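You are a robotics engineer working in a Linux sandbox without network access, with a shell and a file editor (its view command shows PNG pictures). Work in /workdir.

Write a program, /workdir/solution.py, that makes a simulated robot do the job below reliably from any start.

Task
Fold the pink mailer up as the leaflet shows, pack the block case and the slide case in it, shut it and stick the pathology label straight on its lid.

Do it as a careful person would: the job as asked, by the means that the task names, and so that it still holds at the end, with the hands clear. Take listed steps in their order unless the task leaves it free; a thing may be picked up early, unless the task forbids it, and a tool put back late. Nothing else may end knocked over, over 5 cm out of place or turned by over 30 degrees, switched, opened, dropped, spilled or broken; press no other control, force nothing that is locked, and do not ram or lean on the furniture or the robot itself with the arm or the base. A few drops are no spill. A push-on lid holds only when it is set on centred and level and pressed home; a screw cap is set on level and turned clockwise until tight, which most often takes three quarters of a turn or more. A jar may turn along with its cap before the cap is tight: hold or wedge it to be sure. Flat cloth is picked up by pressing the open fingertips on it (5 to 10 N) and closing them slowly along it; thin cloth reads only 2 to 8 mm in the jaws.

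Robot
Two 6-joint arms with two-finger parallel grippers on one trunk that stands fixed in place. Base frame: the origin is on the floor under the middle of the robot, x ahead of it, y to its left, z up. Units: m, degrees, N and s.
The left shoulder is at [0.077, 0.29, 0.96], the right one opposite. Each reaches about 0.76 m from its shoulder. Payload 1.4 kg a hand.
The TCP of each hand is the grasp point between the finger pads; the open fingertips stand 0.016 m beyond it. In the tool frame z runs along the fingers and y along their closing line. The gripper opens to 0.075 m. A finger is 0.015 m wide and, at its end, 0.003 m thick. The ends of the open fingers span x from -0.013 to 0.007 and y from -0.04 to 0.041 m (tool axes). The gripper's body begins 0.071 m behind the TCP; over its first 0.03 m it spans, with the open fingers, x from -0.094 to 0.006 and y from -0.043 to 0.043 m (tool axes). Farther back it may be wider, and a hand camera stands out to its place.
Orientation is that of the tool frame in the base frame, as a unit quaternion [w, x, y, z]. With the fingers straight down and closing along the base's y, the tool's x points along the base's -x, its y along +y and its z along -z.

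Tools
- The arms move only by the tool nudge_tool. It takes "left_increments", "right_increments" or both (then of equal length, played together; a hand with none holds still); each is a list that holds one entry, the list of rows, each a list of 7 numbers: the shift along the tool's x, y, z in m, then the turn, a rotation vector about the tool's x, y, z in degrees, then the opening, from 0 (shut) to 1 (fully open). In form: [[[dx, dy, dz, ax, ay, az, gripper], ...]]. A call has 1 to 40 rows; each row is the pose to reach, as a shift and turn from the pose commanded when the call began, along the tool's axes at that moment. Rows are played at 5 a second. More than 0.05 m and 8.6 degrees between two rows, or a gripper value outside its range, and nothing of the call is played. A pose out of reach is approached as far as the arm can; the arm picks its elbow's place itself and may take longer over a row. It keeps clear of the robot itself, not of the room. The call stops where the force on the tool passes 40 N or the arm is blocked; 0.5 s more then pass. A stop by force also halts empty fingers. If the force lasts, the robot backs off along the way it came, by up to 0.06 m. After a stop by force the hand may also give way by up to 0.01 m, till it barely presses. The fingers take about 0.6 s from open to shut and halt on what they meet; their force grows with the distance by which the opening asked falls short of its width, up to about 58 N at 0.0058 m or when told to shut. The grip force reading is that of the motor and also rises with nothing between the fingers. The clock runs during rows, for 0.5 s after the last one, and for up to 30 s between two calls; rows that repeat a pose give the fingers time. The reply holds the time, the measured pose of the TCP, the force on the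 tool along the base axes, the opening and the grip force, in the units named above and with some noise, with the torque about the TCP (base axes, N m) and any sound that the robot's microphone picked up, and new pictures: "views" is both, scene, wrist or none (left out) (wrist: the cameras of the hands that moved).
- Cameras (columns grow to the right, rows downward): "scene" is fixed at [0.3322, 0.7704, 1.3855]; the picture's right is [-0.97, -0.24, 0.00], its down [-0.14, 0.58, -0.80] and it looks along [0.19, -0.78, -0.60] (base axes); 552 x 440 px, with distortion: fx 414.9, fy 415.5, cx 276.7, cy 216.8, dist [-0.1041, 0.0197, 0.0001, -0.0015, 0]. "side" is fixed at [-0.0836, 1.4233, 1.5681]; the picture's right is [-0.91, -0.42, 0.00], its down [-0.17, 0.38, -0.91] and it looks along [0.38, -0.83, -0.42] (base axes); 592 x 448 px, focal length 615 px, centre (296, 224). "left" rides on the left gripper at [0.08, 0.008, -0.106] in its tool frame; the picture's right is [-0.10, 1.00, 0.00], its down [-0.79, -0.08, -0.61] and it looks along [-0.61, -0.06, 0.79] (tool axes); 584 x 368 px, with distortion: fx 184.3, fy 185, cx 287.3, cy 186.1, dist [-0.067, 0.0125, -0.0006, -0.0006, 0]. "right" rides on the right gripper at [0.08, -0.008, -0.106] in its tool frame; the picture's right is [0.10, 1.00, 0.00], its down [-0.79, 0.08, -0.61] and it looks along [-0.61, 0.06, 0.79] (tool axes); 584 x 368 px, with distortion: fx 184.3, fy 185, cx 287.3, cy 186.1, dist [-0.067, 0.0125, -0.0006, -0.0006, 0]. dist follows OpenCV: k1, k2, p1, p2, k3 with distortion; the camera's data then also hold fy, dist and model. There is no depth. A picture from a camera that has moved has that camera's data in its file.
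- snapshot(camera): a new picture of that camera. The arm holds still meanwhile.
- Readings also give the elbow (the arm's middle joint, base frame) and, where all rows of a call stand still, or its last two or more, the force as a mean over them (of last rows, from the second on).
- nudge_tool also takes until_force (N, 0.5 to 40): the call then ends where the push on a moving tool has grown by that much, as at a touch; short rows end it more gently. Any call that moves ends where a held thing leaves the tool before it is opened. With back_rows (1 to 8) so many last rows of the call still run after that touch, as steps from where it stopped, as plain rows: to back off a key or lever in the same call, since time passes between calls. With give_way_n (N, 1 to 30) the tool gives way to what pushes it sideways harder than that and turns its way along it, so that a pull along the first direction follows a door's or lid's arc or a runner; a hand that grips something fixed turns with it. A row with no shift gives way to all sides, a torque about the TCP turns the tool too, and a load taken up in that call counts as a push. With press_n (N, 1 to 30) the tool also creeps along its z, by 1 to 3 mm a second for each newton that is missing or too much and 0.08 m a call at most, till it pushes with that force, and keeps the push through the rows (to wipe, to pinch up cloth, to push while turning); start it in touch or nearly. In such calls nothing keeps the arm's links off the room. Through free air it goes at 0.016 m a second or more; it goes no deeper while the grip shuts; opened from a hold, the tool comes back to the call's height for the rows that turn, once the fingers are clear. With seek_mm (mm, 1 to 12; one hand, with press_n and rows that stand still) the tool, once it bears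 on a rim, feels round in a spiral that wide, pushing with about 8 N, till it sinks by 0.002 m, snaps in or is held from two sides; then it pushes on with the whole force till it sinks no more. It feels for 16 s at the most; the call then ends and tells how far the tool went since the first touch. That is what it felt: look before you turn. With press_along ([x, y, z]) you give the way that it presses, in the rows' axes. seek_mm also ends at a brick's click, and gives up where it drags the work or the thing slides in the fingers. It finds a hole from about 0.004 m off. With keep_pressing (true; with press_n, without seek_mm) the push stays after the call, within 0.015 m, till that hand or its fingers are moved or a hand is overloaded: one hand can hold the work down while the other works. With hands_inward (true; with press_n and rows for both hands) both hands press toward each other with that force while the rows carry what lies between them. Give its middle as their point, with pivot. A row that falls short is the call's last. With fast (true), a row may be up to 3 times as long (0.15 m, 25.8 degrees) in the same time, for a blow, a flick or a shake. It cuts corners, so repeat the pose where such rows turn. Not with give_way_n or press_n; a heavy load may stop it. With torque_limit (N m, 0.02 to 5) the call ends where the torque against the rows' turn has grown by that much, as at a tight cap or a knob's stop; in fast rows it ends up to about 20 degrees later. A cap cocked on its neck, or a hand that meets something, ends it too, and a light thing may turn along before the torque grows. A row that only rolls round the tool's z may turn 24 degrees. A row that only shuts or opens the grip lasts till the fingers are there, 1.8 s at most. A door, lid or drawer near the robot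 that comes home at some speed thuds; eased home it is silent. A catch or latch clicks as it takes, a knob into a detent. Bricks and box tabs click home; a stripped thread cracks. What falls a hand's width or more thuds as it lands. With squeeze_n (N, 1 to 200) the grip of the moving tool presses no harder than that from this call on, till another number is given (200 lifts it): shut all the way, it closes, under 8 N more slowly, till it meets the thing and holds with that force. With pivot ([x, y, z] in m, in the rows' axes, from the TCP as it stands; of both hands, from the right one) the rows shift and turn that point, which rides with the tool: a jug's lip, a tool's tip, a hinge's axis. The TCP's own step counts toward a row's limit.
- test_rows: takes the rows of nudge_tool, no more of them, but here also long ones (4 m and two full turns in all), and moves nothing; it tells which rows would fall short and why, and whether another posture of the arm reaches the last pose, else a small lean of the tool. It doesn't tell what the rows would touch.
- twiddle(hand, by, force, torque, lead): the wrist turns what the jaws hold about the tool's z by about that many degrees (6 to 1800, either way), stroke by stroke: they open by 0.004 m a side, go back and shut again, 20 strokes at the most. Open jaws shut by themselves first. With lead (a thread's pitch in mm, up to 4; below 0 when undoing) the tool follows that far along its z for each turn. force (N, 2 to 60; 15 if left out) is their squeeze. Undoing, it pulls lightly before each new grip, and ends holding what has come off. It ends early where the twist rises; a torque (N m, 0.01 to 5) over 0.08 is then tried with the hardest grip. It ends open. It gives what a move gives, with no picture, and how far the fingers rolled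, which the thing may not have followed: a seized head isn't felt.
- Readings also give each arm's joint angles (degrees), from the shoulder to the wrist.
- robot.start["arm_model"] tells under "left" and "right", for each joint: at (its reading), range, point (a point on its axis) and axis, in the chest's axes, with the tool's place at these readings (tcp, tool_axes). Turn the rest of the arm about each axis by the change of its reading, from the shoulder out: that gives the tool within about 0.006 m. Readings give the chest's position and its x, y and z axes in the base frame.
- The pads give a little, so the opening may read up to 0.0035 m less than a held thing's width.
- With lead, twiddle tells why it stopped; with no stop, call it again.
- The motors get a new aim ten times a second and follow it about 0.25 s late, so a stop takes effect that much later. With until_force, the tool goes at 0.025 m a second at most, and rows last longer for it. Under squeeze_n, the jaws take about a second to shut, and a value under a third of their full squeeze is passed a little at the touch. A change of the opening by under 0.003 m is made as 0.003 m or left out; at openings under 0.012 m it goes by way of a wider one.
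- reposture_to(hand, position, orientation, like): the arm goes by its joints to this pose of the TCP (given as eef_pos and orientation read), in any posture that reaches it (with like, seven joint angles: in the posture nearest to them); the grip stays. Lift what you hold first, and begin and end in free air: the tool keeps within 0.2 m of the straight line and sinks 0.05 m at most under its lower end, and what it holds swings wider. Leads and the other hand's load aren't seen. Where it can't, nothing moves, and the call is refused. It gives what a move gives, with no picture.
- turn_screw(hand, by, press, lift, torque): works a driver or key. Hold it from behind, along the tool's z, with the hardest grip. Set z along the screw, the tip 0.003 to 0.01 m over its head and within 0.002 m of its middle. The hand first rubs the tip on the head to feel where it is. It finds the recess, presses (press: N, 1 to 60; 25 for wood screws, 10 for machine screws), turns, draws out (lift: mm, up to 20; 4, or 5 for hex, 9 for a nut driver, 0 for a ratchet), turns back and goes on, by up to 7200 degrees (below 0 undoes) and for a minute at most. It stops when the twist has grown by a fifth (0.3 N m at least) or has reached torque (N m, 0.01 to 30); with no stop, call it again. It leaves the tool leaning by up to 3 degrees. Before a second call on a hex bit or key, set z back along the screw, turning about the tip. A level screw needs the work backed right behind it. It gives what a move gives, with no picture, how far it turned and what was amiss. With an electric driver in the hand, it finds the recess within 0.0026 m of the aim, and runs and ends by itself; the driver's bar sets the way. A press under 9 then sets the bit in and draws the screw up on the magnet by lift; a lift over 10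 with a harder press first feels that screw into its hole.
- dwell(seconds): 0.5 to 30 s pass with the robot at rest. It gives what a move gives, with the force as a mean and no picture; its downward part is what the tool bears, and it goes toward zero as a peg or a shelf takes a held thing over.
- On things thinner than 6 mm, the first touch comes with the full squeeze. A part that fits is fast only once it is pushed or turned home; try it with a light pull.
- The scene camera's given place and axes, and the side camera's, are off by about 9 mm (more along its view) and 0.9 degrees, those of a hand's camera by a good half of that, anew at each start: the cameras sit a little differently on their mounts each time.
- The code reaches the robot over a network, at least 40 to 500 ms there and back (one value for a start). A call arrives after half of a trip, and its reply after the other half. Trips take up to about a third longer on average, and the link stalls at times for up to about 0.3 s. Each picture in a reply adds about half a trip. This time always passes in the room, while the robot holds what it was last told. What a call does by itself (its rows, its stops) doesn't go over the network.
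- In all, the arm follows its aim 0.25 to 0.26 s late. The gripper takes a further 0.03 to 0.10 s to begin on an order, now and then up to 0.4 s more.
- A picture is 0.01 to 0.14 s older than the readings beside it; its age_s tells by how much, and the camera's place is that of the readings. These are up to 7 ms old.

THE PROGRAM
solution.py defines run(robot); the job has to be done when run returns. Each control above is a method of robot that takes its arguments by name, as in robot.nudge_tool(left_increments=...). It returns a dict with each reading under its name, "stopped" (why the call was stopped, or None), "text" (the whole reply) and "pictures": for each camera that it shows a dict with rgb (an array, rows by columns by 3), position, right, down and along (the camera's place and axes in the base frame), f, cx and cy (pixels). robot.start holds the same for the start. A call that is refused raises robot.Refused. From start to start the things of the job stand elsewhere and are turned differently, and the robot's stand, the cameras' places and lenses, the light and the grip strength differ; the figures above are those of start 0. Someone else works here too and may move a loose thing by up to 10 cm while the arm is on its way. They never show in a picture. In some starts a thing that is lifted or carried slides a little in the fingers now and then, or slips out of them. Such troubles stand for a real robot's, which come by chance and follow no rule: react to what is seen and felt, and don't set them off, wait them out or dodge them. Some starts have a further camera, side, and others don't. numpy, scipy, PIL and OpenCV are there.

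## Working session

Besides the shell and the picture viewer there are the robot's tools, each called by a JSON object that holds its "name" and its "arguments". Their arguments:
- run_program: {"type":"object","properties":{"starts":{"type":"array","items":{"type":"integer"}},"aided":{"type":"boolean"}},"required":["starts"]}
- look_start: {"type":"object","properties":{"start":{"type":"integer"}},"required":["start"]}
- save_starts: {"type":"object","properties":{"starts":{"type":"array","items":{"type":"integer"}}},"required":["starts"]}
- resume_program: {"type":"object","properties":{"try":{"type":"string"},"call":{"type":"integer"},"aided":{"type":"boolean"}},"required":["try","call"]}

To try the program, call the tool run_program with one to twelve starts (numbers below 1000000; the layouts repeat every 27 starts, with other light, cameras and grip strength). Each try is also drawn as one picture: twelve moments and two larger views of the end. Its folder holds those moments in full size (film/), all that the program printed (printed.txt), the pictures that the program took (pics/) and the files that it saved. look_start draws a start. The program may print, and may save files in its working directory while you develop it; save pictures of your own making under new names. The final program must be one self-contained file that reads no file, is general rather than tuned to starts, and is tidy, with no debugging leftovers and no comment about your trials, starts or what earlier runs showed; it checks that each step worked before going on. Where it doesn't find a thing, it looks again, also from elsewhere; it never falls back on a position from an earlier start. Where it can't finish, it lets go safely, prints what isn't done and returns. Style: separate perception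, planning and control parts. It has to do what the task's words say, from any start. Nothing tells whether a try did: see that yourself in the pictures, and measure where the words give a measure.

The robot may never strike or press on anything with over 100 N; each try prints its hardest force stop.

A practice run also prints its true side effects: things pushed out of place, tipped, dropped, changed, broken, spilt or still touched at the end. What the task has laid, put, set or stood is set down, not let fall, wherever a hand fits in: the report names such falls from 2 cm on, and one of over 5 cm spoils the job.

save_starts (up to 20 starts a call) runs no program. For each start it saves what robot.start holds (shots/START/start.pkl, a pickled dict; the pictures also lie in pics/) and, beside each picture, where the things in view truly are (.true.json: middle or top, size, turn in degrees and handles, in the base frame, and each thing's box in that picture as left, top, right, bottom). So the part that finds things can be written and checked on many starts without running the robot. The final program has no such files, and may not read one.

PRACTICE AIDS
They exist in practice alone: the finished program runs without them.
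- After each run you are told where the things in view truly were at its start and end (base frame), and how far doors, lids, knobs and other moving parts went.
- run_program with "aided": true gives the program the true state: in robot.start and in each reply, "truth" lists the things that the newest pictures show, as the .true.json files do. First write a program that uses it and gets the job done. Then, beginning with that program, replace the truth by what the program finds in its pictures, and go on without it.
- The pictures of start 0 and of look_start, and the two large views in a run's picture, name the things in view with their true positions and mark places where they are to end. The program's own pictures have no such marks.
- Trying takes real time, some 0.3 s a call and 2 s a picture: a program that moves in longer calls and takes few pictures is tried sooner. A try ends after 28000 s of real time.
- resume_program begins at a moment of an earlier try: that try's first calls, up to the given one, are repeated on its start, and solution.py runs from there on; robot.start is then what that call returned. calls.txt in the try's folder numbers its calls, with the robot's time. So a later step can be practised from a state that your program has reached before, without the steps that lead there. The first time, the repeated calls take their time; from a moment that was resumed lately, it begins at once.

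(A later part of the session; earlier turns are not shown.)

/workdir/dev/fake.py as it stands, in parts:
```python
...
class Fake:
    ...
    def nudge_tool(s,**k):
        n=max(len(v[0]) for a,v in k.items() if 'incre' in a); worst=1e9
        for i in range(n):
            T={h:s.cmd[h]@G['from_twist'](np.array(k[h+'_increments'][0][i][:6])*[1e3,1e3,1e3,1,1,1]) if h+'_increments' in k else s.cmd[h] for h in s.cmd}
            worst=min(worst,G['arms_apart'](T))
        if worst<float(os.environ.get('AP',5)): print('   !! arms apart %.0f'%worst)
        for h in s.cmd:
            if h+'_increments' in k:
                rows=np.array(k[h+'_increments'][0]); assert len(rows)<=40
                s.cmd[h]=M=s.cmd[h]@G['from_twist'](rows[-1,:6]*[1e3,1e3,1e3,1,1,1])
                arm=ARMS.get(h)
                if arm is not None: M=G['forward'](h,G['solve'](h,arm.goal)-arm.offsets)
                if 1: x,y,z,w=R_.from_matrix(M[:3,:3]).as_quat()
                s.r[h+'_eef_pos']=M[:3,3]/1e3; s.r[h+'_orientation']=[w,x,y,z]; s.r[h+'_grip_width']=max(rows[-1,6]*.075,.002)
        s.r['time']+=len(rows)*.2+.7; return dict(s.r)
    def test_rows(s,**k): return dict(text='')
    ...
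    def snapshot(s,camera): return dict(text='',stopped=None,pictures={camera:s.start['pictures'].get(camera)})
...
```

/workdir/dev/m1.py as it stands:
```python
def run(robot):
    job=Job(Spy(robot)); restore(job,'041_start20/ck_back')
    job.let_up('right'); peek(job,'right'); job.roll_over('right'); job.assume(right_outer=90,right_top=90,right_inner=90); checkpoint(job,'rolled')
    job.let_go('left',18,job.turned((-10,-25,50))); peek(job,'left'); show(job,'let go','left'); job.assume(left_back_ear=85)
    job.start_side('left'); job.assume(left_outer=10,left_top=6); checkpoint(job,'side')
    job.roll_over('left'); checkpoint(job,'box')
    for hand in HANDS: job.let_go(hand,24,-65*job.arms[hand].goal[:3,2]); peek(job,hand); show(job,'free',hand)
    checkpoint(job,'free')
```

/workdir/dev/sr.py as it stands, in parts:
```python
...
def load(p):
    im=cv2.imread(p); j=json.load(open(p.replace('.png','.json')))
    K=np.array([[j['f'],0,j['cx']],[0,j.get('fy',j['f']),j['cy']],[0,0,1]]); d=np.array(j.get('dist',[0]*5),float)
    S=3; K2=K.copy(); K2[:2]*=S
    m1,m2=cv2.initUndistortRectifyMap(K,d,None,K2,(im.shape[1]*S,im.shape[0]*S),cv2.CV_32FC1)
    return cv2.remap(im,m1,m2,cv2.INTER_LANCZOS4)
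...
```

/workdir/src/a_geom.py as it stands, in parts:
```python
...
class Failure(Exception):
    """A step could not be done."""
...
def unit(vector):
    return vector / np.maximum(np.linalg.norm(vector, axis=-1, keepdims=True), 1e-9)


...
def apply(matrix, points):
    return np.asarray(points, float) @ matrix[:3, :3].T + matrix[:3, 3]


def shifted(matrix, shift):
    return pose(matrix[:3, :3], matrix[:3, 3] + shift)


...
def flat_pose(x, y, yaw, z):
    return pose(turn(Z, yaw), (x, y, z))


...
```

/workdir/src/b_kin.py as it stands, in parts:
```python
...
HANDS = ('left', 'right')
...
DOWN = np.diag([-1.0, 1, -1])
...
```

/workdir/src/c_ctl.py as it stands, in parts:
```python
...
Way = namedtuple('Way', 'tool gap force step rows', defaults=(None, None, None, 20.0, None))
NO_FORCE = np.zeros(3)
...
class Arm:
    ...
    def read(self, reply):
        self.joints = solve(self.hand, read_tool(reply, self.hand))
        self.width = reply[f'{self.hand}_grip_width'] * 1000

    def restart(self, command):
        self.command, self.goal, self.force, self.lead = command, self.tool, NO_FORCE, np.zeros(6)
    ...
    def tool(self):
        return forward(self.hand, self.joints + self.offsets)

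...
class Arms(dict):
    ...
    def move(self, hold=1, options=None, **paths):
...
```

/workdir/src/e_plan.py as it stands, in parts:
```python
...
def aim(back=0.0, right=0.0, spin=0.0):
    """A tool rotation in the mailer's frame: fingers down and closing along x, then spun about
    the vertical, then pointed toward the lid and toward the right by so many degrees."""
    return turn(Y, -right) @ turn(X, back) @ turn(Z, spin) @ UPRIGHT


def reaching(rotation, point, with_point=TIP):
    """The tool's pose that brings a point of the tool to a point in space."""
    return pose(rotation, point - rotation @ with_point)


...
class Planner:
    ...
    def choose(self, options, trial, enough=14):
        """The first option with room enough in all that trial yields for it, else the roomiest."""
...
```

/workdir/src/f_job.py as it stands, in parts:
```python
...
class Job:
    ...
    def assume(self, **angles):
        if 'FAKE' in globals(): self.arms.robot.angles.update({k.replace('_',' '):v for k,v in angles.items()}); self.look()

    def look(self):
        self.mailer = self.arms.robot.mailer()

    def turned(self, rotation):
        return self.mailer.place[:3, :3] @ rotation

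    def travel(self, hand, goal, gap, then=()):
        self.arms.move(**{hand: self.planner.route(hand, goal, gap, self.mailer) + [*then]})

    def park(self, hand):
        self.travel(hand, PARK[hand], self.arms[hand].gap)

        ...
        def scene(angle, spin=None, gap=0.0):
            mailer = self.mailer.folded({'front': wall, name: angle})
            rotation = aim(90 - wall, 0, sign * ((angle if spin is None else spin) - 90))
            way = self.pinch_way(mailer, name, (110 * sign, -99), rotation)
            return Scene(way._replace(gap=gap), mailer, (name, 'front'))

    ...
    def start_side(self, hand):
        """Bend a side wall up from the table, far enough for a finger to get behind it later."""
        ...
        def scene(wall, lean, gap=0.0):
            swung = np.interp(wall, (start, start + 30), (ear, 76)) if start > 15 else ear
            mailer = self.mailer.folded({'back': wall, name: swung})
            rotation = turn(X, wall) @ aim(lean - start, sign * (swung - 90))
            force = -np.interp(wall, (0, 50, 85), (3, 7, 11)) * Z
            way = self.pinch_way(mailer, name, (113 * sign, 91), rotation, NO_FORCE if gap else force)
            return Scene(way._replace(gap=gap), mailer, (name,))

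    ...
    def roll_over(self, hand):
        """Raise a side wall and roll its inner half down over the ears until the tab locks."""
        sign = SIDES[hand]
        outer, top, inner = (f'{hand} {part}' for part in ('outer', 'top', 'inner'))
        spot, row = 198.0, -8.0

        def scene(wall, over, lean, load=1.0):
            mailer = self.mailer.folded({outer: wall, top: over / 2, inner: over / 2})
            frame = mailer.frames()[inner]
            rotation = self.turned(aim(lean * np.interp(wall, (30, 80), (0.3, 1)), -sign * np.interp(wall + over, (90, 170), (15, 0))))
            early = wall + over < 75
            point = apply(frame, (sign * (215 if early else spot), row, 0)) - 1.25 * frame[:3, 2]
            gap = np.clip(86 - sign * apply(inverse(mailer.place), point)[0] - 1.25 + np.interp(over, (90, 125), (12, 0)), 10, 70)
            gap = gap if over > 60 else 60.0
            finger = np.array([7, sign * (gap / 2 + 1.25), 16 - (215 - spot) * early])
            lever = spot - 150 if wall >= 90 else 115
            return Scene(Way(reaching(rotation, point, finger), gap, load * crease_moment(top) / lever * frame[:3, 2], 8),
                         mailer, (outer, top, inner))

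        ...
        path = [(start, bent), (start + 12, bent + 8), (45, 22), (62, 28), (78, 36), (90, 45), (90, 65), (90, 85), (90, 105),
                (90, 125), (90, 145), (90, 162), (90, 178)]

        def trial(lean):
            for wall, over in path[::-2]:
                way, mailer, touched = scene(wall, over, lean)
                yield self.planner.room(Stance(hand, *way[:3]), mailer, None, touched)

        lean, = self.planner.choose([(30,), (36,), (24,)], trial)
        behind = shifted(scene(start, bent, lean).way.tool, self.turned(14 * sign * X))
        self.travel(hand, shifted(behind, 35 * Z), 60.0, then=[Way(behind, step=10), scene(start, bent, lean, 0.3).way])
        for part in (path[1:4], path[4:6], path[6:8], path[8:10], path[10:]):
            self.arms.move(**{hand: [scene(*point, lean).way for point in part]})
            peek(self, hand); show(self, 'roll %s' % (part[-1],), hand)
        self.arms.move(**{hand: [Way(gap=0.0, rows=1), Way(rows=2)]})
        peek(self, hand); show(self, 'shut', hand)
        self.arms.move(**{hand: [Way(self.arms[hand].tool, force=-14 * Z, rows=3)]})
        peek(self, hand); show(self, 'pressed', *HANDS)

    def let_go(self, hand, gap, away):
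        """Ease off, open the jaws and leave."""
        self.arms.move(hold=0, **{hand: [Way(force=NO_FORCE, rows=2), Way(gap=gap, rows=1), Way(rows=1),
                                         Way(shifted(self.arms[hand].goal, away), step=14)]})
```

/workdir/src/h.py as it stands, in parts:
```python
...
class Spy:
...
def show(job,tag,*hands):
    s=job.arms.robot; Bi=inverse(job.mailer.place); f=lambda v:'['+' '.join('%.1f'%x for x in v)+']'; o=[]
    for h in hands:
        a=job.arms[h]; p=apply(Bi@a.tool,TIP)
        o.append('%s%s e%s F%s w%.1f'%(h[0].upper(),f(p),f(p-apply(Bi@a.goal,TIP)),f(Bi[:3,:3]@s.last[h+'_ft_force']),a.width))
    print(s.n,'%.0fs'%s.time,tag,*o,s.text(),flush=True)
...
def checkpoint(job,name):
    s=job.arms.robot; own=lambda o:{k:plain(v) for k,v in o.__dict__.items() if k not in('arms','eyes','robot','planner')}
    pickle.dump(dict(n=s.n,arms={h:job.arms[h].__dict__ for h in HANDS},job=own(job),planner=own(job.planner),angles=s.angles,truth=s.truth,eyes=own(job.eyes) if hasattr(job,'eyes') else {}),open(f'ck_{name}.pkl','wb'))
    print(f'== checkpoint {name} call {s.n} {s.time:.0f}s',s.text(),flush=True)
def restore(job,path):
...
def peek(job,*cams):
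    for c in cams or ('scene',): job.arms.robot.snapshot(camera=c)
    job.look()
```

{"name": "resume_program", "arguments": {"try": "042_start20", "call": 134, "aided": true}}

```text
start 20: the program ran to its end; ended at 359 s after 15 calls; force stops 0; side effects: post box left back ear is still touched; post box right side is still touched; post box right inner is still touched; picture: runs/043_start20/film.png
truly, at the start (base frame, m): pink mailer middle [0.389, 0.033, 0.741], turned -87.0 degrees; block case middle [0.563, -0.236, 0.758], turned -87.0 degrees; pink mailer inside top [0.393, 0.034, 0.743], turned -87.0 degrees; slide case middle [0.491, -0.24, 0.757], turned -87.0 degrees; pathology label middle [0.664, -0.231, 0.823], turned -87.0 degrees; pink mailer front wall middle [0.306, 0.029, 0.741], turned to 0.0 degrees (shut 90.0, open 0.0); pink mailer left front ear middle [0.303, 0.132, 0.741], turned to -0.0 degrees (shut 90.0, open 0.0); pink mailer right front ear middle [0.312, -0.073, 0.741], turned to -0.0 degrees (shut 90.0, open 0.0); pink mailer left outer wall middle [0.384, 0.148, 0.741], turned to -0.0 degrees (shut 90.0, open 0.0); pink mailer right outer wall middle [0.395, -0.081, 0.741], turned to -0.0 degrees (shut 90.0, open 0.0); pink mailer right inner wall middle [0.398, -0.15, 0.741], turned to -0.0 degrees (shut 90.0, open 0.0); pink mailer left wall top middle [0.382, 0.183, 0.741], turned to -0.0 degrees (shut 90.0, open 0.0); pink mailer right wall top middle [0.396, -0.116, 0.741], turned to -0.0 degrees (shut 90.0, open 0.0); pink mailer back wall middle [0.472, 0.037, 0.741], turned to -0.0 degrees (shut 90.0, open 0.0); pink mailer left inner wall middle [0.38, 0.217, 0.741], turned to -0.0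 degrees (shut 90.0, open 0.0); pink mailer left back ear middle [0.466, 0.14, 0.741], turned to 0.0 degrees (shut 90.0, open 0.0)
truly, at the end (base frame, m): pink mailer middle [0.407, 0.066, 0.741], turned -92.0 degrees; block case middle [0.563, -0.236, 0.758], turned -87.0 degrees; slide case middle [0.491, -0.24, 0.757], turned -87.0 degrees; pathology label middle [0.664, -0.231, 0.823], turned -87.0 degrees; pink mailer right outer wall middle [0.405, -0.017, 0.773], turned to 90.0 degrees (shut 90.0, open 0.0); pink mailer right inner wall middle [0.405, -0.011, 0.774], turned to 95.9 degrees (shut 90.0, open 0.0); pink mailer right front ear middle [0.375, -0.013, 0.772], turned to 89.5 degrees (shut 90.0, open 0.0); pink mailer left back ear middle [0.441, 0.15, 0.773], turned to 76.6 degrees (shut 90.0, open 0.0); pink mailer right wall top middle [0.405, -0.014, 0.805], turned to 84.6 degrees (shut 90.0, open 0.0); pink mailer right back ear middle [0.436, -0.015, 0.773], turned to 89.5 degrees (shut 90.0, open 0.0); pink mailer left front ear middle [0.38, 0.145, 0.772], turned to 93.4 degrees (shut 90.0, open 0.0); pink mailer left outer wall middle [0.411, 0.181, 0.742], turned to 0.8 degrees (shut 90.0, open 0.0); pink mailer left wall top middle [0.412, 0.216, 0.742], turned to 0.5 degrees (shut 90.0, open 0.0); pink mailer left lid wing middle [0.468, 0.159, 0.854], turned to 0.4 degrees (shut 90.0, open 0.0); pink mailer front wall middle [0.355, 0.068, 0.773], turned to 88.2 degrees (shut 90.0, open 0.0); pink mailer back wall middle [0.461, 0.064, 0.773], turned to 86.8 degrees (shut 90.0, open 0.0)
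truly, parts that move: pink mailer front wall turns from 90 (shut) to 0 (open) degrees: 0 at the start, 0 to 88.2 on the way, 88.2 at the end; pink mailer left front ear turns from 90 (shut) to 0 (open) degrees: -0 at the start, -0 to 93.4 on the way, 93.4 at the end; pink mailer right front ear turns from 90 (shut) to 0 (open) degrees: -0 at the start, -0 to 94.7 on the way, 89.5 at the end; pink mailer left outer wall turns from 90 (shut) to 0 (open) degrees: -0 at the start, -0 to 1 on the way, 0.8 at the end; pink mailer right outer wall turns from 90 (shut) to 0 (open) degrees: -0 at the start, -0 to 90 on the way, 90 at the end; pink mailer right inner wall turns from 90 (shut) to 0 (open) degrees: -0 at the start, -0 to 111.2 on the way, 95.9 at the end; pink mailer left wall top turns from 90 (shut) to 0 (open) degrees: -0 at the start, -0 to 0.5 on the way, 0.5 at the end; pink mailer right wall top turns from 90 (shut) to 0 (open) degrees: -0 at the start, -0 to 84.6 on the way, 84.6 at the end
1|-92 t0) F=83 B=86? RFE=90 RBE=90 RO=90 RT=69 RI=108 LFE=93 LBE=77
squeeze 4 top 70.6 inner 109.5 outer 89.9 F 83.3 B 85.9 grip 25.0 | 137 334s  R[82.4 -4.1 27.6] e[-0.5 -0.1 -0.0] F[0.9 -3.5 0.9] w8.8 M(407 66 2|-92 t0) F=83 B=86? RFE=90 RBE=90 RO=90 RT=71 RI=110 LFE=93 LBE=77
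drag top 70.6 inner 109.5 outer 89.9 F 83.3 B 85.9 grip 24.6 | 138 337s  R[82.8 -5.0 26.3] e[-0.1 -0.9 6.7] F[-1.7 -1.8 15.0] w8.8 M(407 66 1|-92 t0) F=83 B=86? RFE=90 RBE=90 RO=90 RT=71 RI=110 LFE=93 LBE=77
drag more top 70.6 inner 109.5 outer 90.0 F 83.3 B 85.9 grip 24.6 | 139 338s  R[82.8 -5.0 25.9] e[-0.1 -0.9 14.3] F[1.3 -3.8 19.0] w8.8 M(407 66 1|-92 t0) F=83 B=86? RFE=90 RBE=90 RO=90 RT=71 RI=110 LFE=93 LBE=77
open top 69.6 inner 103.4 outer 89.4 F 83.3 B 85.9 grip 1.2 | 141 342s  R[80.5 -4.2 28.4] e[-2.4 -0.2 0.8] F[0.9 -0.8 -0.6] w14.0 M(407 66 1|-92 t0) F=83 B=86? RFE=89 RBE=89 RO=89 RT=70 RI=103 LFE=93 LBE=77
squeeze 8 top 69.5 inner 110.6 outer 90.0 F 83.3 B 85.9 grip 30.5 | 142 345s  R[82.8 -4.3 27.9] e[-0.1 -0.2 0.3] F[-1.1 0.8 4.2] w8.8 M(407 66 1|-92 t0) F=83 B=86? RFE=90 RBE=90 RO=90 RT=70 RI=111 LFE=93 LBE=77
drag top 69.5 inner 110.6 outer 90.0 F 83.3 B 85.9 grip 30.9 | 143 347s  R[83.2 -5.7 25.8] e[0.3 -1.7 6.2] F[0.3 -3.1 18.6] w8.8 M(407 66 1|-92 t0) F=83 B=86? RFE=90 RBE=90 RO=90 RT=70 RI=111 LFE=93 LBE=77
drag more top 69.5 inner 110.5 outer 90.0 F 83.3 B 85.9 grip 30.8 | 144 348s  R[83.1 -5.7 25.4] e[0.2 -1.7 13.8] F[1.5 -4.1 20.8] w8.8 M(407 66 1|-92 t0) F=83 B=86? RFE=90 RBE=90 RO=90 RT=70 RI=110 LFE=93 LBE=77
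open top 69.2 inner 103.9 outer 89.5 F 83.3 B 85.9 grip 0.8 | 146 353s  R[80.5 -4.3 28.5] e[-2.4 -0.3 0.9] F[0.1 -1.0 -0.3] w13.8 M(407 66 2|-92 t0) F=83 B=86? RFE=89 RBE=89 RO=90 RT=69 RI=104 LFE=93 LBE=77
squeeze 16 top 69.7 inner 110.3 outer 90.0 F 83.3 B 85.9 grip 13.9 | 147 355s  R[82.8 -4.3 28.0] e[-0.1 -0.2 0.4] F[-1.7 0.1 2.2] w9.0 M(407 66 1|-92 t0) F=83 B=86? RFE=90 RBE=90 RO=90 RT=70 RI=110 LFE=93 LBE=77
   >> 148 heard: click
drag top 83.9 inner 96.6 outer 90.0 F 87.9 B 86.8 grip 16.7 | 148 357s  R[86.1 -9.4 10.8] e[3.2 -5.4 -8.8] F[-1.3 0.1 23.5] w9.5 M(407 66 1|-92 t0) F=88 B=87 RFE=90 RBE=90 RO=90 RT=84 RI=97 LFE=93 LBE=77
drag more top 84.5 inner 95.9 outer 90.0 F 88.2 B 86.8 grip 16.4 | 149 359s  R[86.3 -9.1 3.0] e[3.4 -5.1 -8.7] F[-0.9 0.7 21.5] w9.5 M(407 66 1|-92 t0) F=88 B=87 RFE=90 RBE=90 RO=90 RT=84 RI=96 LFE=93 LBE=77
== checkpoint tried call 149 359s M(407 66 1|-92 t0) F=88 B=87 RFE=90 RBE=90 RO=90 RT=84 RI=96 LFE=93 LBE=77
```

```bash
cd /workdir
python3 - <<'EOF'
import json,numpy as np
for n in range(27):
    t={x['name']:x for x in json.load(open(f'/workdir/shots/{n}/pics/000_scene.true.json'))['things']}
    if n==20: print([ (k,v) for k,v in t.items() if 'mailer' not in k])
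    f=lambda k:('%4.0f %4.0f %4.0f'%(t[k]['centre'][0]*1e3,t[k]['centre'][1]*1e3,t[k]['yaw'])) if k in t else '   -    -    -'
    print('%2d'%n,'M',f('pink mailer'),' S',f('slide case'),' B',f('block case'),' L',f('pathology label'))
EOF
```

```text
 0 M  431  192 -110  S  477 -168 -102  B  547 -183 -102  L  646 -204 -102
 1 M  478   57 -112  S  566 -217  -95  B  638 -224  -95  L  738 -233  -95
 2 M  404  277 -104  S  398 -110  -90  B  470 -110  -90  L  571 -110  -90
 3 M  431  208  -58  S  482 -129  -96  B  554 -137  -96  L  654 -148  -96
 4 M  402  119    5  S  394 -226  -89  B  466 -225  -89  L  566 -223  -89
 5 M  383   -9 -105  S  460 -299  -90  B  532 -299  -90  L  633 -298  -90
 6 M  417   56 -106  S  505 -289  -93  B  577 -292  -93  L  677 -298  -93
 7 M  344  199 -131  S  402 -134  -91  B  474 -135  -91  L  574 -137  -91
 8 M  486  223  144  S  448 -160  -90  B  520 -160  -90  L  621 -160  -90
 9 M  484  245  -58  S  565 -117  -98  B  637 -127  -98  L  736 -141  -98
10 M  475   -3  -89  S  522 -298  -86  B  593 -292  -86  L  694 -285  -86
11 M  439  167  -85  S  440 -180  -97  B  511 -188  -97  L  611 -200  -97
12 M  377   54 -109  S  485 -230  -97  B  556 -238  -97  L  656 -250  -97
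13 M  445   91 -153  S  470 -272  -93  B  542 -276  -93  L  643 -282  -93
14 M  414  156  -43  S  470 -248  -85  B  542 -242  -85  L  642 -232  -85
15 M  445  106  -87  S  495 -234  -94  B  567 -240  -94  L  667 -248  -94
16 M  475  225  -80  S  541 -115  -99  B  612 -126  -99  L  712 -142  -99
17 M  415  -28   53  S  468 -281  -88  B  540 -280  -88  L  641 -277  -88
18 M  447  179 -105  S  490 -153  -87  B  562 -149  -87  L  662 -143  -87
19 M  388  221  -87  S  394 -191  -86  B  466 -186  -86  L  566 -179  -86
[('block case', {'name': 'block case', 'centre': [0.563, -0.236, 0.758], 'size': [0.072, 0.046, 0.02], 'yaw': -87.0, 'tilt': 0, 'foot_top_z': [0.748, 0.768], 'box': [256, 201, 277, 221]}), ('slide case', {'name': 'slide case', 'centre': [0.491, -0.24, 0.757], 'size': [0.084, 0.032, 0.018], 'yaw': -87.0, 'tilt': 0, 'foot_top_z': [0.748, 0.766], 'box': [284, 203, 299, 224]}), ('pathology label', {'name': 'pathology label', 'centre': [0.664, -0.231, 0.823], 'size': [0.06, 0.085, 0.0], 'yaw': -87.0, 'tilt': 0, 'foot_top_z': [0.822, 0.824], 'box': [214, 182, 248, 195]})]
20 M  389   33  -87  S  491 -240  -87  B  563 -236  -87  L  664 -231  -87
21 M  395   99  -76  S  456 -243  -86  B  528 -238  -86  L  628 -232  -86
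22 M  371  142  -62  S  409 -235  -96  B  481 -243  -96  L  581 -254  -96
23 M  454  133 -138  S  455 -252  -86  B  527 -247  -86  L  627 -241  -86
24 M  487  240  -67  S  511 -121  -97  B  583 -130  -97  L  683 -141  -97
25 M  371  222 -115  S  456 -187  -86  B  528 -182  -86  L  628 -176  -86
26 M  478  182 -104  S  553 -179 -100  B  624 -191 -100  L  723 -209 -100
```

```bash
cd /workdir && python3 - <<'EOF'
s=open('src/f_job.py').read()
a=s.index("        self.arms.move(**{hand: [Way(gap=0.0, rows=1), Way(rows=2)]})\n        peek(self, hand); show(self, 'shut', hand)"); b=s.index("    def let_go")
s=s[:a]+'''
    def lock_side(self, hand):
        """Squeeze a rolled wall lightly and slide the pads down it, which draws the tab into its slot."""
        arm = self.arms[hand]
        for squeeze in (16, 21, 13, 18):
            self.arms.heard = ''
            self.arms.move(options={'squeeze_n': squeeze}, **{hand: [
                Way(arm.tool, force=NO_FORCE, rows=2), Way(gap=0.0, rows=1), Way(rows=4)]})
            top = arm.tool
            self.arms.move(**{hand: [Way(top, force=-min(30, 1.5 * arm.grip + 2) * Z, rows=6), Way(rows=2)]})
            print('grip', arm.grip, end=' '); show(self, 'dragged', hand)
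            if 'click' in self.arms.heard:
                self.arms.move(options={'squeeze_n': 200}, **{hand: [Way(arm.tool, force=-16 * Z, rows=3)]})
                return
            self.arms.move(**{hand: [Way(arm.tool, force=NO_FORCE, rows=3), Way(gap=14.0, rows=1), Way(top, step=8)]})
        raise Failure(f'the {hand} side wall does not lock')

'''+s[b:]
s=s.replace('''        for part in (path[1:4], path[4:6], path[6:8], path[8:10], path[10:]):
            self.arms.move(**{hand: [scene(*point, lean).way for point in part]})
            peek(self, hand); show(self, 'roll %s' % (part[-1],), hand)
''','''        for part in (path[1:6], path[6:10], path[10:]):
            self.arms.move(**{hand: [scene(*point, lean).way for point in part]})
            peek(self, hand); show(self, 'roll %s' % (part[-1],), hand)
''')
open('src/f_job.py','w').write(s)
s=open('src/c_ctl.py').read()
s=s.replace("""        self.width = reply[f'{self.hand}_grip_width'] * 1000
""","""        self.width = reply[f'{self.hand}_grip_width'] * 1000
        self.grip = reply[f'{self.hand}_grip_force']
""")
open('src/c_ctl.py','w').write(s)
s=open('dev/fake.py').read()
s=s.replace("s.r['time']+=len(rows)*.2+.7; return dict(s.r)","s.r['time']+=len(rows)*.2+.7; s.r['text']='chest click'; return dict(s.r)")
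open('dev/fake.py','w').write(s)
open('dev/m1.py','w').write('''def run(robot):
    job=Job(Spy(robot)); restore(job,'043_start20/ck_tried'); A=job.arms
    A.move(options={'squeeze_n': 200}, right=[Way(A['right'].tool, force=-16 * Z, rows=3)]); job.look()
    job.let_go('left',18,job.turned((-10,-25,50))); peek(job,'left'); show(job,'let go','left'); job.assume(left_back_ear=85)
    job.start_side('left'); job.assume(left_outer=10,left_top=6); checkpoint(job,'side')
    job.roll_over('left'); job.lock_side('left'); job.assume(left_outer=90,left_top=85,left_inner=95); checkpoint(job,'box')
    for hand in HANDS: job.let_go(hand,24,-80*job.arms[hand].goal[:3,2]); peek(job,hand); show(job,'free',hand)
    job.park('left'); job.park('right'); peek(job,'scene'); checkpoint(job,'free')
    t=job.arms.robot.truth['pathology label']; L=flat_pose(t['centre'][0]*1e3,t['centre'][1]*1e3,t['yaw'],823); data=[]
    for back,spin,right,tip in ((25,0,0,(0,-90,50)),(55,0,0,(0,-70,10)),(70,90,0,(0,-75,0)),(70,90,0,(-50,-75,0)),(45,0,-35,(60,-60,20))):
        job.travel('right',reaching(L[:3,:3]@aim(back,right,spin),apply(L,tip)),75.)
        r=job.arms.robot.snapshot(camera='right'); data.append((r['pictures']['right'],A['right'].tool,A['right'].joints))
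    pickle.dump(data,open('data.pkl','wb'))
''')
EOF
./mk dev/m1.py && timeout 200 python3 dev/fake.py 20 2>&1 | cut -c1-160 | tail -12
```

```text
   catch left outer table 0.0 edge 0.0 r 1.0 a 43.8
157 23s free L[-200.5 -25.0 77.4] e[-0.0 0.0 -0.0] F[-1.1 -0.3 0.4] w42.0 M(407 66 1|-92 t0) F=88 B=87 RFE=90 RBE=90? RO=90 RT=84 RI=96 LFE=93 LBE=85
== checkpoint side call 157 23s M(407 66 1|-92 t0) F=88 B=87 RFE=90 RBE=90? RO=90 RT=84 RI=96 LFE=93 LBE=85 LO=10 LT=6
   choose 8 [36] (0, array([122.,  52.,  20.,  56.,  15.,   8.,  19.]))
160 32s roll (90, 45) L[-82.3 -3.6 104.1] e[0.0 -0.0 -0.0] F[-1.1 -0.3 0.4] w60.0 M(407 66 1|-92 t0) F=88 B=87 RFE=90 RBE=90? RO=90 RT=84 RI=96 LFE=93 LBE=85 LO
162 35s roll (90, 125) L[-63.1 -3.6 47.4] e[0.0 0.0 0.0] F[-1.1 -0.3 0.4] w45.8 M(407 66 1|-92 t0) F=88 B=87 RFE=90 RBE=90? RO=90 RT=84 RI=96 LFE=93 LBE=85 LO=1
164 37s roll (90, 178) L[-79.7 -3.6 23.1] e[-0.0 -0.0 0.0] F[-1.1 -0.3 0.4] w12.6 M(407 66 1|-92 t0) F=88 B=87 RFE=90 RBE=90? RO=90 RT=84 RI=96 LFE=93 LBE=85 LO
grip 0.1 166 42s dragged L[-79.7 -3.6 23.1] e[0.0 0.0 0.0] F[-1.1 -0.3 0.4] w2.0 M(407 66 1|-92 t0) F=88 B=87 RFE=90 RBE=90? RO=90 RT=84 RI=96 LFE=93 LBE=85 LO=
== checkpoint box call 167 43s M(407 66 1|-92 t0) F=88 B=87 RFE=90 RBE=90? RO=90 RT=84 RI=96 LFE=93 LBE=85 LO=90 LT=85 LI=95
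169 46s free L[-79.7 -50.6 87.8] e[0.0 0.0 0.0] F[-1.1 -0.3 0.4] w24.0 M(407 66 1|-92 t0) F=88 B=87 RFE=90 RBE=90? RO=90 RT=84 RI=96 LFE=93 LBE=85 LO=90 LT=85 L
171 48s free R[84.7 -40.1 76.7] e[-0.0 0.0 -0.0] F[0.4 0.4 0.0] w24.0 M(407 66 1|-92 t0) F=88 B=87 RFE=90 RBE=90? RO=90 RT=84 RI=96 LFE=93 LBE=85 LO=90 LT=85 LI
== checkpoint free call 174 54s M(407 66 1|-92 t0) F=88 B=87 RFE=90 RBE=90? RO=90 RT=84 RI=96 LFE=93 LBE=85 LO=90 LT=85 LI=95
```

{"name": "resume_program", "arguments": {"try": "043_start20", "call": 149, "aided": true}}

```text
start 20: the program crashed; ended at 403 s after 17 calls; force stops 0; side effects: post box right side is still touched; post box right inner is still touched; post box left side is still touched; post box left inner is still touched; picture: runs/044_start20/film.png
truly, at the start (base frame, m): pink mailer middle [0.389, 0.033, 0.741], turned -87.0 degrees; block case middle [0.563, -0.236, 0.758], turned -87.0 degrees; pink mailer inside top [0.393, 0.034, 0.743], turned -87.0 degrees; slide case middle [0.491, -0.24, 0.757], turned -87.0 degrees; pathology label middle [0.664, -0.231, 0.823], turned -87.0 degrees; pink mailer front wall middle [0.306, 0.029, 0.741], turned to 0.0 degrees (shut 90.0, open 0.0); pink mailer left front ear middle [0.303, 0.132, 0.741], turned to -0.0 degrees (shut 90.0, open 0.0); pink mailer right front ear middle [0.312, -0.073, 0.741], turned to -0.0 degrees (shut 90.0, open 0.0); pink mailer left outer wall middle [0.384, 0.148, 0.741], turned to -0.0 degrees (shut 90.0, open 0.0); pink mailer right outer wall middle [0.395, -0.081, 0.741], turned to -0.0 degrees (shut 90.0, open 0.0); pink mailer right inner wall middle [0.398, -0.15, 0.741], turned to -0.0 degrees (shut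 90.0, open 0.0); pink mailer left wall top middle [0.382, 0.183, 0.741], turned to -0.0 degrees (shut 90.0, open 0.0); pink mailer right wall top middle [0.396, -0.116, 0.741], turned to -0.0 degrees (shut 90.0, open 0.0); pink mailer back wall middle [0.472, 0.037, 0.741], turned to -0.0 degrees (shut 90.0, open 0.0); pink mailer left inner wall middle [0.38, 0.217, 0.741], turned to -0.0 degrees (shut 90.0, open 0.0); pink mailer left back ear middle [0.466, 0.14, 0.741], turned to 0.0 degrees (shut 90.0, open 0.0)
truly, at the end (base frame, m): pink mailer middle [0.408, 0.066, 0.741], turned -92.0 degrees; block case middle [0.563, -0.236, 0.758], turned -87.0 degrees; slide case middle [0.491, -0.24, 0.757], turned -87.0 degrees; pathology label middle [0.664, -0.231, 0.823], turned -87.0 degrees; pink mailer right outer wall middle [0.405, -0.017, 0.773], turned to 90.0 degrees (shut 90.0, open 0.0); pink mailer right inner wall middle [0.405, -0.011, 0.774], turned to 95.4 degrees (shut 90.0, open 0.0); pink mailer left front ear middle [0.381, 0.147, 0.772], turned to 89.9 degrees (shut 90.0, open 0.0); pink mailer left inner wall middle [0.41, 0.142, 0.776], turned to 110.8 degrees (shut 90.0, open 0.0); pink mailer right front ear middle [0.376, -0.013, 0.772], turned to 89.5 degrees (shut 90.0, open 0.0); pink mailer left outer wall middle [0.41, 0.149, 0.773], turned to 90.3 degrees (shut 90.0, open 0.0); pink mailer left wall top middle [0.41, 0.145, 0.806], turned to 69.3 degrees (shut 90.0, open 0.0); pink mailer right wall top middle [0.405, -0.014, 0.805], turned to 85.1 degrees (shut 90.0, open 0.0); pink mailer left back ear middle [0.441, 0.145, 0.773], turned to 89.9 degrees (shut 90.0, open 0.0); pink mailer front wall middle [0.356, 0.067, 0.773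], turned to 88.5 degrees (shut 90.0, open 0.0); pink mailer back wall middle [0.461, 0.064, 0.773], turned to 86.8 degrees (shut 90.0, open 0.0); pink mailer left lid wing middle [0.468, 0.159, 0.854], turned to 0.4 degrees (shut 90.0, open 0.0)
truly, parts that move: pink mailer front wall turns from 90 (shut) to 0 (open) degrees: 0 at the start, 0 to 88.5 on the way, 88.5 at the end; pink mailer left front ear turns from 90 (shut) to 0 (open) degrees: -0 at the start, -0 to 94.5 on the way, 89.9 at the end; pink mailer right front ear turns from 90 (shut) to 0 (open) degrees: -0 at the start, -0 to 89.5 on the way, 89.5 at the end; pink mailer left outer wall turns from 90 (shut) to 0 (open) degrees: -0 at the start, -0 to 90.4 on the way, 90.3 at the end; pink mailer right outer wall turns from 90 (shut) to 0 (open) degrees: -0 at the start, -0 to 90 on the way, 90 at the end; pink mailer right inner wall turns from 90 (shut) to 0 (open) degrees: -0 at the start, -0 to 111.2 on the way, 95.4 at the end; pink mailer left wall top turns from 90 (shut) to 0 (open) degrees: -0 at the start, -0 to 91.7 on the way, 69.3 at the end; pink mailer right wall top turns from 90 (shut) to 0 (open) degrees: -0 at the start, -0 to 85.2 on the way, 85.1 at the end
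152 364s let go L[-97.0 4.7 91.1] e[-1.3 2.4 2.9] F[-0.2 1.3 -1.3] w18.0 M(407 66 2|-92 t0) F=88 B=87 RFE=90 RBE=90 RO=90 RT=85 RI=96 LFE=94 LBE=77
   catch left outer table -2.9 edge 3.8 r -6.7 a 44.9
157 382s free L[-197.9 -22.9 73.6] e[2.5 2.1 -0.8] F[0.1 0.4 -0.2] w42.0 M(407 66 1|-92 t0) F=88 B=87 RFE=90 RBE=90 RO=90 RT=85 RI=96 LFE=94? LBE=77? LO=10 LT=5
== checkpoint side call 157 382s M(407 66 1|-92 t0) F=88 B=87 RFE=90 RBE=90 RO=90 RT=85 RI=96 LFE=94? LBE=77? LO=10 LT=5
   choose 6 [36] (0, array([122.,  52.,  20.,  56.,  15.,   6.,  19.]))
160 392s roll (90, 45) L[-82.0 -7.6 98.8] e[0.3 -4.0 -5.3] F[-2.7 -1.4 1.9] w60.0 M(407 66 2|-92 t0) F=88 B=87? RFE=90 RBE=90 RO=90 RT=85 RI=96 LFE=94 LBE=90 LO=90 LT=31 LI=13
162 395s roll (90, 125) L[-69.9 -9.2 40.8] e[-6.8 -5.7 -6.6] F[1.2 0.8 2.4] w46.0 M(407 66 1|-92 t0) F=88 B=87? RFE=90 RBE=90 RO=90 RT=85 RI=96 LFE=91 LBE=90 LO=88 LT=92 LI=40
164 398s roll (90, 178) L[-79.6 -7.9 27.4] e[0.1 -3.3 4.3] F[1.1 -8.2 14.7] w14.5 M(408 66 1|-92 t0) F=88 B=87 RFE=90 RBE=90 RO=90 RT=85 RI=96 LFE=92 LBE=92 LO=90 LT=73 LI=98
   >> 166 left hand out of reach, approached as far as the arm can: row 6 (row 6: the arm would meet the robot's body; short by 0.025 m and 5.0 degrees)
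Traceback (most recent call last):
  File "solution.py", line 1077, in run
    job.roll_over('left'); job.lock_side('left'); job.assume(left_outer=90,left_top=85,left_inner=95); checkpoint(job,'box')
                           ~~~~~~~~~~~~~^^^^^^^^
  File "solution.py", line 998, in lock_side
    self.arms.move(**{hand: [Way(top, force=-min(30, 1.5 * arm.grip + 2) * Z, rows=6), Way(rows=2)]})
    ~~~~~~~~~~~~~~^^^^^^^^^^^^^^^^^^^^^^^^^^^^^^^^^^^^^^^^^^^^^^^^^^^^^^^^^^^^^^^^^^^^^^^^^^^^^^^^^^^
  File "solution.py", line 427, in move
    played = self.play(rows[:40], options or {})
  File "solution.py", line 462, in play
    raise Failure(f'a move was cut short: {reply["stopped"] or "out of reach"}')
<run_path>.Failure: a move was cut short: out of reach
```

```bash
cd /workdir && python3 - <<'EOF'
s=open('src/f_job.py').read()
s=s.replace("mailer, (outer, top, inner))","mailer, (outer, top, inner, f'{hand} front ear', f'{hand} back ear'))")
s=s.replace("spot, row = 198.0, -8.0","spot, row = 198.0, -6.0")
s=s.replace("lean, = self.planner.choose([(30,), (36,), (24,)], trial)","lean, = self.planner.choose([(30,), (26,), (34,)], trial, enough=8)")
s=s.replace("""            self.arms.move(**{hand: [Way(top, force=-min(30, 1.5 * arm.grip + 2) * Z, rows=6), Way(rows=2)]})
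""","""            down = unit(top[:3, 2] - Z)
            self.arms.move(**{hand: [Way(top, force=min(30, 1.5 * arm.grip + 2) * down, rows=6), Way(rows=2)]})
""")
open('src/f_job.py','w').write(s)
s=open('dev/m1.py').read()
a=s.index("    job=Job"); b=s.index("    job.roll_over('left')")
s=s[:a]+"    job=Job(Spy(robot)); restore(job,'044_start20/ck_side'); A=job.arms\n"+s[b:]
open('dev/m1.py','w').write(s)
EOF
./mk dev/m1.py && timeout 200 python3 dev/fake.py 20 2>&1 | cut -c1-160 | tail -12
```

```text
   choose 11 [30] (1, array([148.,  58.,  20.,  81.,  14.,  32.,  11.]))
160 11s roll (90, 45) L[-82.3 -1.2 103.6] e[-0.0 -0.0 -0.0] F[-1.1 -0.3 0.4] w60.0 M(407 66 1|-92 t0) F=88 B=87 RFE=90 RBE=90? RO=90 RT=85 RI=96 LFE=94 LBE=77 L
162 14s roll (90, 125) L[-63.1 -1.2 46.9] e[0.0 -0.0 -0.0] F[-1.1 -0.3 0.4] w45.8 M(407 66 1|-92 t0) F=88 B=87 RFE=90 RBE=90? RO=90 RT=85 RI=96 LFE=94 LBE=77 LO
164 16s roll (90, 178) L[-79.7 -1.2 22.6] e[-0.0 -0.0 -0.0] F[-1.1 -0.3 0.4] w12.6 M(407 66 1|-92 t0) F=88 B=87 RFE=90 RBE=90? RO=90 RT=85 RI=96 LFE=94 LBE=77 L
grip 0.1 166 20s dragged L[-79.7 -1.2 22.6] e[0.0 0.0 0.0] F[-1.1 -0.3 0.4] w2.0 M(407 66 1|-92 t0) F=88 B=87 RFE=90 RBE=90? RO=90 RT=85 RI=96 LFE=94 LBE=77 LO=
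== checkpoint box call 167 22s M(407 66 1|-92 t0) F=88 B=87 RFE=90 RBE=90? RO=90 RT=85 RI=96 LFE=94 LBE=77 LO=90 LT=85 LI=95
169 25s free L[-79.7 -41.2 91.9] e[-0.0 0.0 0.0] F[-1.1 -0.3 0.4] w24.0 M(407 66 1|-92 t0) F=88 B=87 RFE=90 RBE=90? RO=90 RT=85 RI=96 LFE=94 LBE=77 LO=90 LT=85 
171 27s free R[84.7 -40.1 76.7] e[-0.0 0.0 -0.0] F[0.4 0.4 0.0] w24.0 M(407 66 1|-92 t0) F=88 B=87 RFE=90 RBE=90? RO=90 RT=85 RI=96 LFE=94 LBE=77 LO=90 LT=85 LI
== checkpoint free call 174 33s M(407 66 1|-92 t0) F=88 B=87 RFE=90 RBE=90? RO=90 RT=85 RI=96 LFE=94 LBE=77 LO=90 LT=85 LI=95
```

{"name": "resume_program", "arguments": {"try": "044_start20", "call": 157, "aided": true}}

```text
start 20: the program crashed; ended at 428 s after 19 calls; force stops 0; side effects: post box right side is still touched; post box right inner is still touched; post box left side is still touched; picture: runs/045_start20/film.png
truly, at the start (base frame, m): pink mailer middle [0.389, 0.033, 0.741], turned -87.0 degrees; block case middle [0.563, -0.236, 0.758], turned -87.0 degrees; pink mailer inside top [0.393, 0.034, 0.743], turned -87.0 degrees; slide case middle [0.491, -0.24, 0.757], turned -87.0 degrees; pathology label middle [0.664, -0.231, 0.823], turned -87.0 degrees; pink mailer front wall middle [0.306, 0.029, 0.741], turned to 0.0 degrees (shut 90.0, open 0.0); pink mailer left front ear middle [0.303, 0.132, 0.741], turned to -0.0 degrees (shut 90.0, open 0.0); pink mailer right front ear middle [0.312, -0.073, 0.741], turned to -0.0 degrees (shut 90.0, open 0.0); pink mailer left outer wall middle [0.384, 0.148, 0.741], turned to -0.0 degrees (shut 90.0, open 0.0); pink mailer right outer wall middle [0.395, -0.081, 0.741], turned to -0.0 degrees (shut 90.0, open 0.0); pink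 mailer right inner wall middle [0.398, -0.15, 0.741], turned to -0.0 degrees (shut 90.0, open 0.0); pink mailer left wall top middle [0.382, 0.183, 0.741], turned to -0.0 degrees (shut 90.0, open 0.0); pink mailer right wall top middle [0.396, -0.116, 0.741], turned to -0.0 degrees (shut 90.0, open 0.0); pink mailer back wall middle [0.472, 0.037, 0.741], turned to -0.0 degrees (shut 90.0, open 0.0); pink mailer left inner wall middle [0.38, 0.217, 0.741], turned to -0.0 degrees (shut 90.0, open 0.0); pink mailer left back ear middle [0.466, 0.14, 0.741], turned to 0.0 degrees (shut 90.0, open 0.0)
truly, at the end (base frame, m): pink mailer middle [0.407, 0.066, 0.742], turned -92.0 degrees; block case middle [0.563, -0.236, 0.758], turned -87.0 degrees; slide case middle [0.491, -0.24, 0.757], turned -87.0 degrees; pathology label middle [0.664, -0.231, 0.823], turned -87.0 degrees; pink mailer right outer wall middle [0.405, -0.017, 0.773], turned to 90.1 degrees (shut 90.0, open 0.0); pink mailer left inner wall middle [0.409, 0.141, 0.776], turned to 106.4 degrees (shut 90.0, open 0.0); pink mailer right inner wall middle [0.405, -0.011, 0.774], turned to 94.7 degrees (shut 90.0, open 0.0); pink mailer left outer wall middle [0.41, 0.149, 0.773], turned to 89.7 degrees (shut 90.0, open 0.0); pink mailer right front ear middle [0.375, -0.013, 0.772], turned to 89.6 degrees (shut 90.0, open 0.0); pink mailer left wall top middle [0.409, 0.146, 0.806], turned to 69.9 degrees (shut 90.0, open 0.0); pink mailer left front ear middle [0.38, 0.147, 0.772], turned to 89.5 degrees (shut 90.0, open 0.0); pink mailer right back ear middle [0.435, -0.015, 0.773], turned to 89.6 degrees (shut 90.0, open 0.0); pink mailer right wall top middle [0.405, -0.014, 0.805], turned to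 85.8 degrees (shut 90.0, open 0.0); pink mailer front wall middle [0.355, 0.067, 0.773], turned to 88.6 degrees (shut 90.0, open 0.0); pink mailer left lid wing middle [0.467, 0.159, 0.854], turned to 0.4 degrees (shut 90.0, open 0.0); pink mailer back wall middle [0.46, 0.064, 0.773], turned to 86.9 degrees (shut 90.0, open 0.0)
truly, parts that move: pink mailer front wall turns from 90 (shut) to 0 (open) degrees: 0 at the start, 0 to 88.6 on the way, 88.6 at the end; pink mailer left front ear turns from 90 (shut) to 0 (open) degrees: -0 at the start, -0 to 94.5 on the way, 89.5 at the end; pink mailer right front ear turns from 90 (shut) to 0 (open) degrees: -0 at the start, -0 to 89.6 on the way, 89.6 at the end; pink mailer left outer wall turns from 90 (shut) to 0 (open) degrees: -0 at the start, -0 to 90.4 on the way, 89.7 at the end; pink mailer right outer wall turns from 90 (shut) to 0 (open) degrees: -0 at the start, -0 to 90.1 on the way, 90.1 at the end; pink mailer right inner wall turns from 90 (shut) to 0 (open) degrees: -0 at the start, -0 to 95.9 on the way, 94.7 at the end; pink mailer left wall top turns from 90 (shut) to 0 (open) degrees: -0 at the start, -0 to 90 on the way, 69.9 at the end; pink mailer right wall top turns from 90 (shut) to 0 (open) degrees: -0 at the start, -0 to 85.8 on the way, 85.8 at the end
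   choose 11 [30] (1, array([148.,  58.,  20.,  81.,  14.,  32.,  11.]))
160 392s roll (90, 45) L[-81.8 -3.8 99.1] e[0.5 -2.6 -4.5] F[-2.6 -1.4 1.4] w60.0 M(407 66 2|-92 t0) F=88 B=87? RFE=90 RBE=90 RO=90 RT=85 RI=96 LFE=94 LBE=77? LO=90 LT=30 LI=13
162 395s roll (90, 125) L[-70.4 -5.6 42.4] e[-7.3 -4.3 -4.4] F[0.6 0.5 1.8] w45.7 M(407 66 1|-92 t0) F=89 B=87? RFE=90 RBE=90 RO=90 RT=85 RI=96 LFE=92 LBE=90 LO=88 LT=90 LI=40
164 398s roll (90, 178) L[-79.8 -4.6 29.1] e[-0.1 -2.3 6.5] F[2.3 -5.7 14.7] w14.7 M(408 66 1|-92 t0) F=89 B=87? RFE=90 RBE=90 RO=90 RT=85 RI=96 LFE=90 LBE=90 LO=90 LT=74 LI=96
grip 20.5 166 403s dragged L[-81.3 -6.5 28.2] e[-2.2 -1.4 -2.5] F[-0.3 -3.1 18.4] w9.0 M(408 66 1|-92 t0) F=89 B=87? RFE=90 RBE=90 RO=90 RT=85 RI=95 LFE=90 LBE=90 LO=90 LT=70 LI=110
grip 34.5 169 410s dragged L[-81.7 -6.5 28.2] e[-3.3 -1.3 -3.1] F[-0.0 -5.5 21.9] w8.5 M(407 66 1|-92 t0) F=89 B=87? RFE=90 RBE=90 RO=90 RT=85 RI=95 LFE=90 LBE=90 LO=90 LT=70 LI=110
grip 13.7 172 418s dragged L[-82.3 -5.2 30.1] e[-3.3 -0.8 -2.2] F[0.4 -3.1 12.7] w9.0 M(407 66 1|-92 t0) F=89 B=87? RFE=90 RBE=90 RO=90 RT=86 RI=95 LFE=90 LBE=90 LO=90 LT=70 LI=110
grip 33.6 175 426s dragged L[-82.3 -5.8 29.4] e[-3.9 -1.1 -2.8] F[-0.1 -3.6 19.0] w8.5 M(407 66 1|-92 t0) F=89 B=87? RFE=90 RBE=90 RO=90 RT=86 RI=95 LFE=90 LBE=90 LO=90 LT=69 LI=111
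Traceback (most recent call last):
  File "solution.py", line 1075, in run
    job.roll_over('left'); job.lock_side('left'); job.assume(left_outer=90,left_top=85,left_inner=95); checkpoint(job,'box')
                           ~~~~~~~~~~~~~^^^^^^^^
  File "solution.py", line 1005, in lock_side
    raise Failure(f'the {hand} side wall does not lock')
<run_path>.Failure: the left side wall does not lock
```

```bash
cd /workdir && python3 - <<'EOF'
s=open('src/f_job.py').read()
a=s.index("    def lock_side"); b=s.index("    def let_go")
s=s[:a]+'''    def lock_side(self, hand):
        """Squeeze a rolled wall lightly and slide the pads down it, which draws the tab into its slot."""
        arm, gap = self.arms[hand], 7.6
        self.arms.heard = ''
        for wanted in (15, 15, 19, 12, 19, 15):
            self.arms.move(**{hand: [Way(arm.tool, 14.0, NO_FORCE, rows=2), Way(rows=1), Way(gap=gap, rows=1), Way(rows=2)]})
            top, grip = arm.tool, arm.grip
            down = unit(top[:3, 2] - Z)
            for depth in (3, 8, 13, 19) if 6 < grip < 23 else ():
                self.arms.move(**{hand: [Way(shifted(top, depth * down), force=1.3 * grip * down, rows=3)]})
                print('gap %.1f grip %.1f' % (gap, grip), end=' '); show(self, 'dragged', hand)
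                if 'click' in self.arms.heard:
                    self.arms.move(**{hand: [Way(arm.tool, 0.0, -16 * Z, rows=3)]})
                    return
                if (top[2, 3] - arm.tool[2, 3]) > 14 or np.linalg.norm(arm.felt) > 31:
                    break
            self.arms.move(**{hand: [Way(arm.tool, force=NO_FORCE, rows=3), Way(gap=14.0, rows=1), Way(top, step=8)]})
            gap += np.clip((grip - wanted) / 10, -1.5, 1.5)
        raise Failure(f'the {hand} side wall does not lock')

'''+s[b:]
open('src/f_job.py','w').write(s)
s=open('src/c_ctl.py').read()
s=s.replace("""        self.grip = reply[f'{self.hand}_grip_force']
""","""        self.grip = reply[f'{self.hand}_grip_force']
        self.felt = np.array(reply[f'{self.hand}_ft_force'])
""")
open('src/c_ctl.py','w').write(s)
s=open('dev/fake.py').read()
s=s.replace("s.r['text']='chest click';","s.r['text']='chest click'; s.r['left_grip_force']=s.r['right_grip_force']=15.;")
open('dev/fake.py','w').write(s)
EOF
./mk dev/m1.py && timeout 200 python3 dev/fake.py 20 2>&1 | cut -c1-160 | tail -5
```

```text
gap 7.6 grip 15.0 166 19s dragged L[-79.7 -0.5 19.7] e[-0.0 -0.0 -0.0] F[-1.1 -0.3 0.4] w7.6 M(407 66 1|-92 t0) F=88 B=87 RFE=90 RBE=90? RO=90 RT=85 RI=96 LFE=9
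== checkpoint box call 167 21s M(407 66 1|-92 t0) F=88 B=87 RFE=90 RBE=90? RO=90 RT=85 RI=96 LFE=94 LBE=77 LO=90 LT=85 LI=95
169 23s free L[-79.7 -40.5 89.0] e[0.0 0.0 0.0] F[-1.1 -0.3 0.4] w24.0 M(407 66 1|-92 t0) F=88 B=87 RFE=90 RBE=90? RO=90 RT=85 RI=96 LFE=94 LBE=77 LO=90 LT=85 L
171 26s free R[84.7 -40.1 76.7] e[-0.0 0.0 -0.0] F[0.4 0.4 0.0] w24.0 M(407 66 1|-92 t0) F=88 B=87 RFE=90 RBE=90? RO=90 RT=85 RI=96 LFE=94 LBE=77 LO=90 LT=85 LI
== checkpoint free call 174 32s M(407 66 1|-92 t0) F=88 B=87 RFE=90 RBE=90? RO=90 RT=85 RI=96 LFE=94 LBE=77 LO=90 LT=85 LI=95
```

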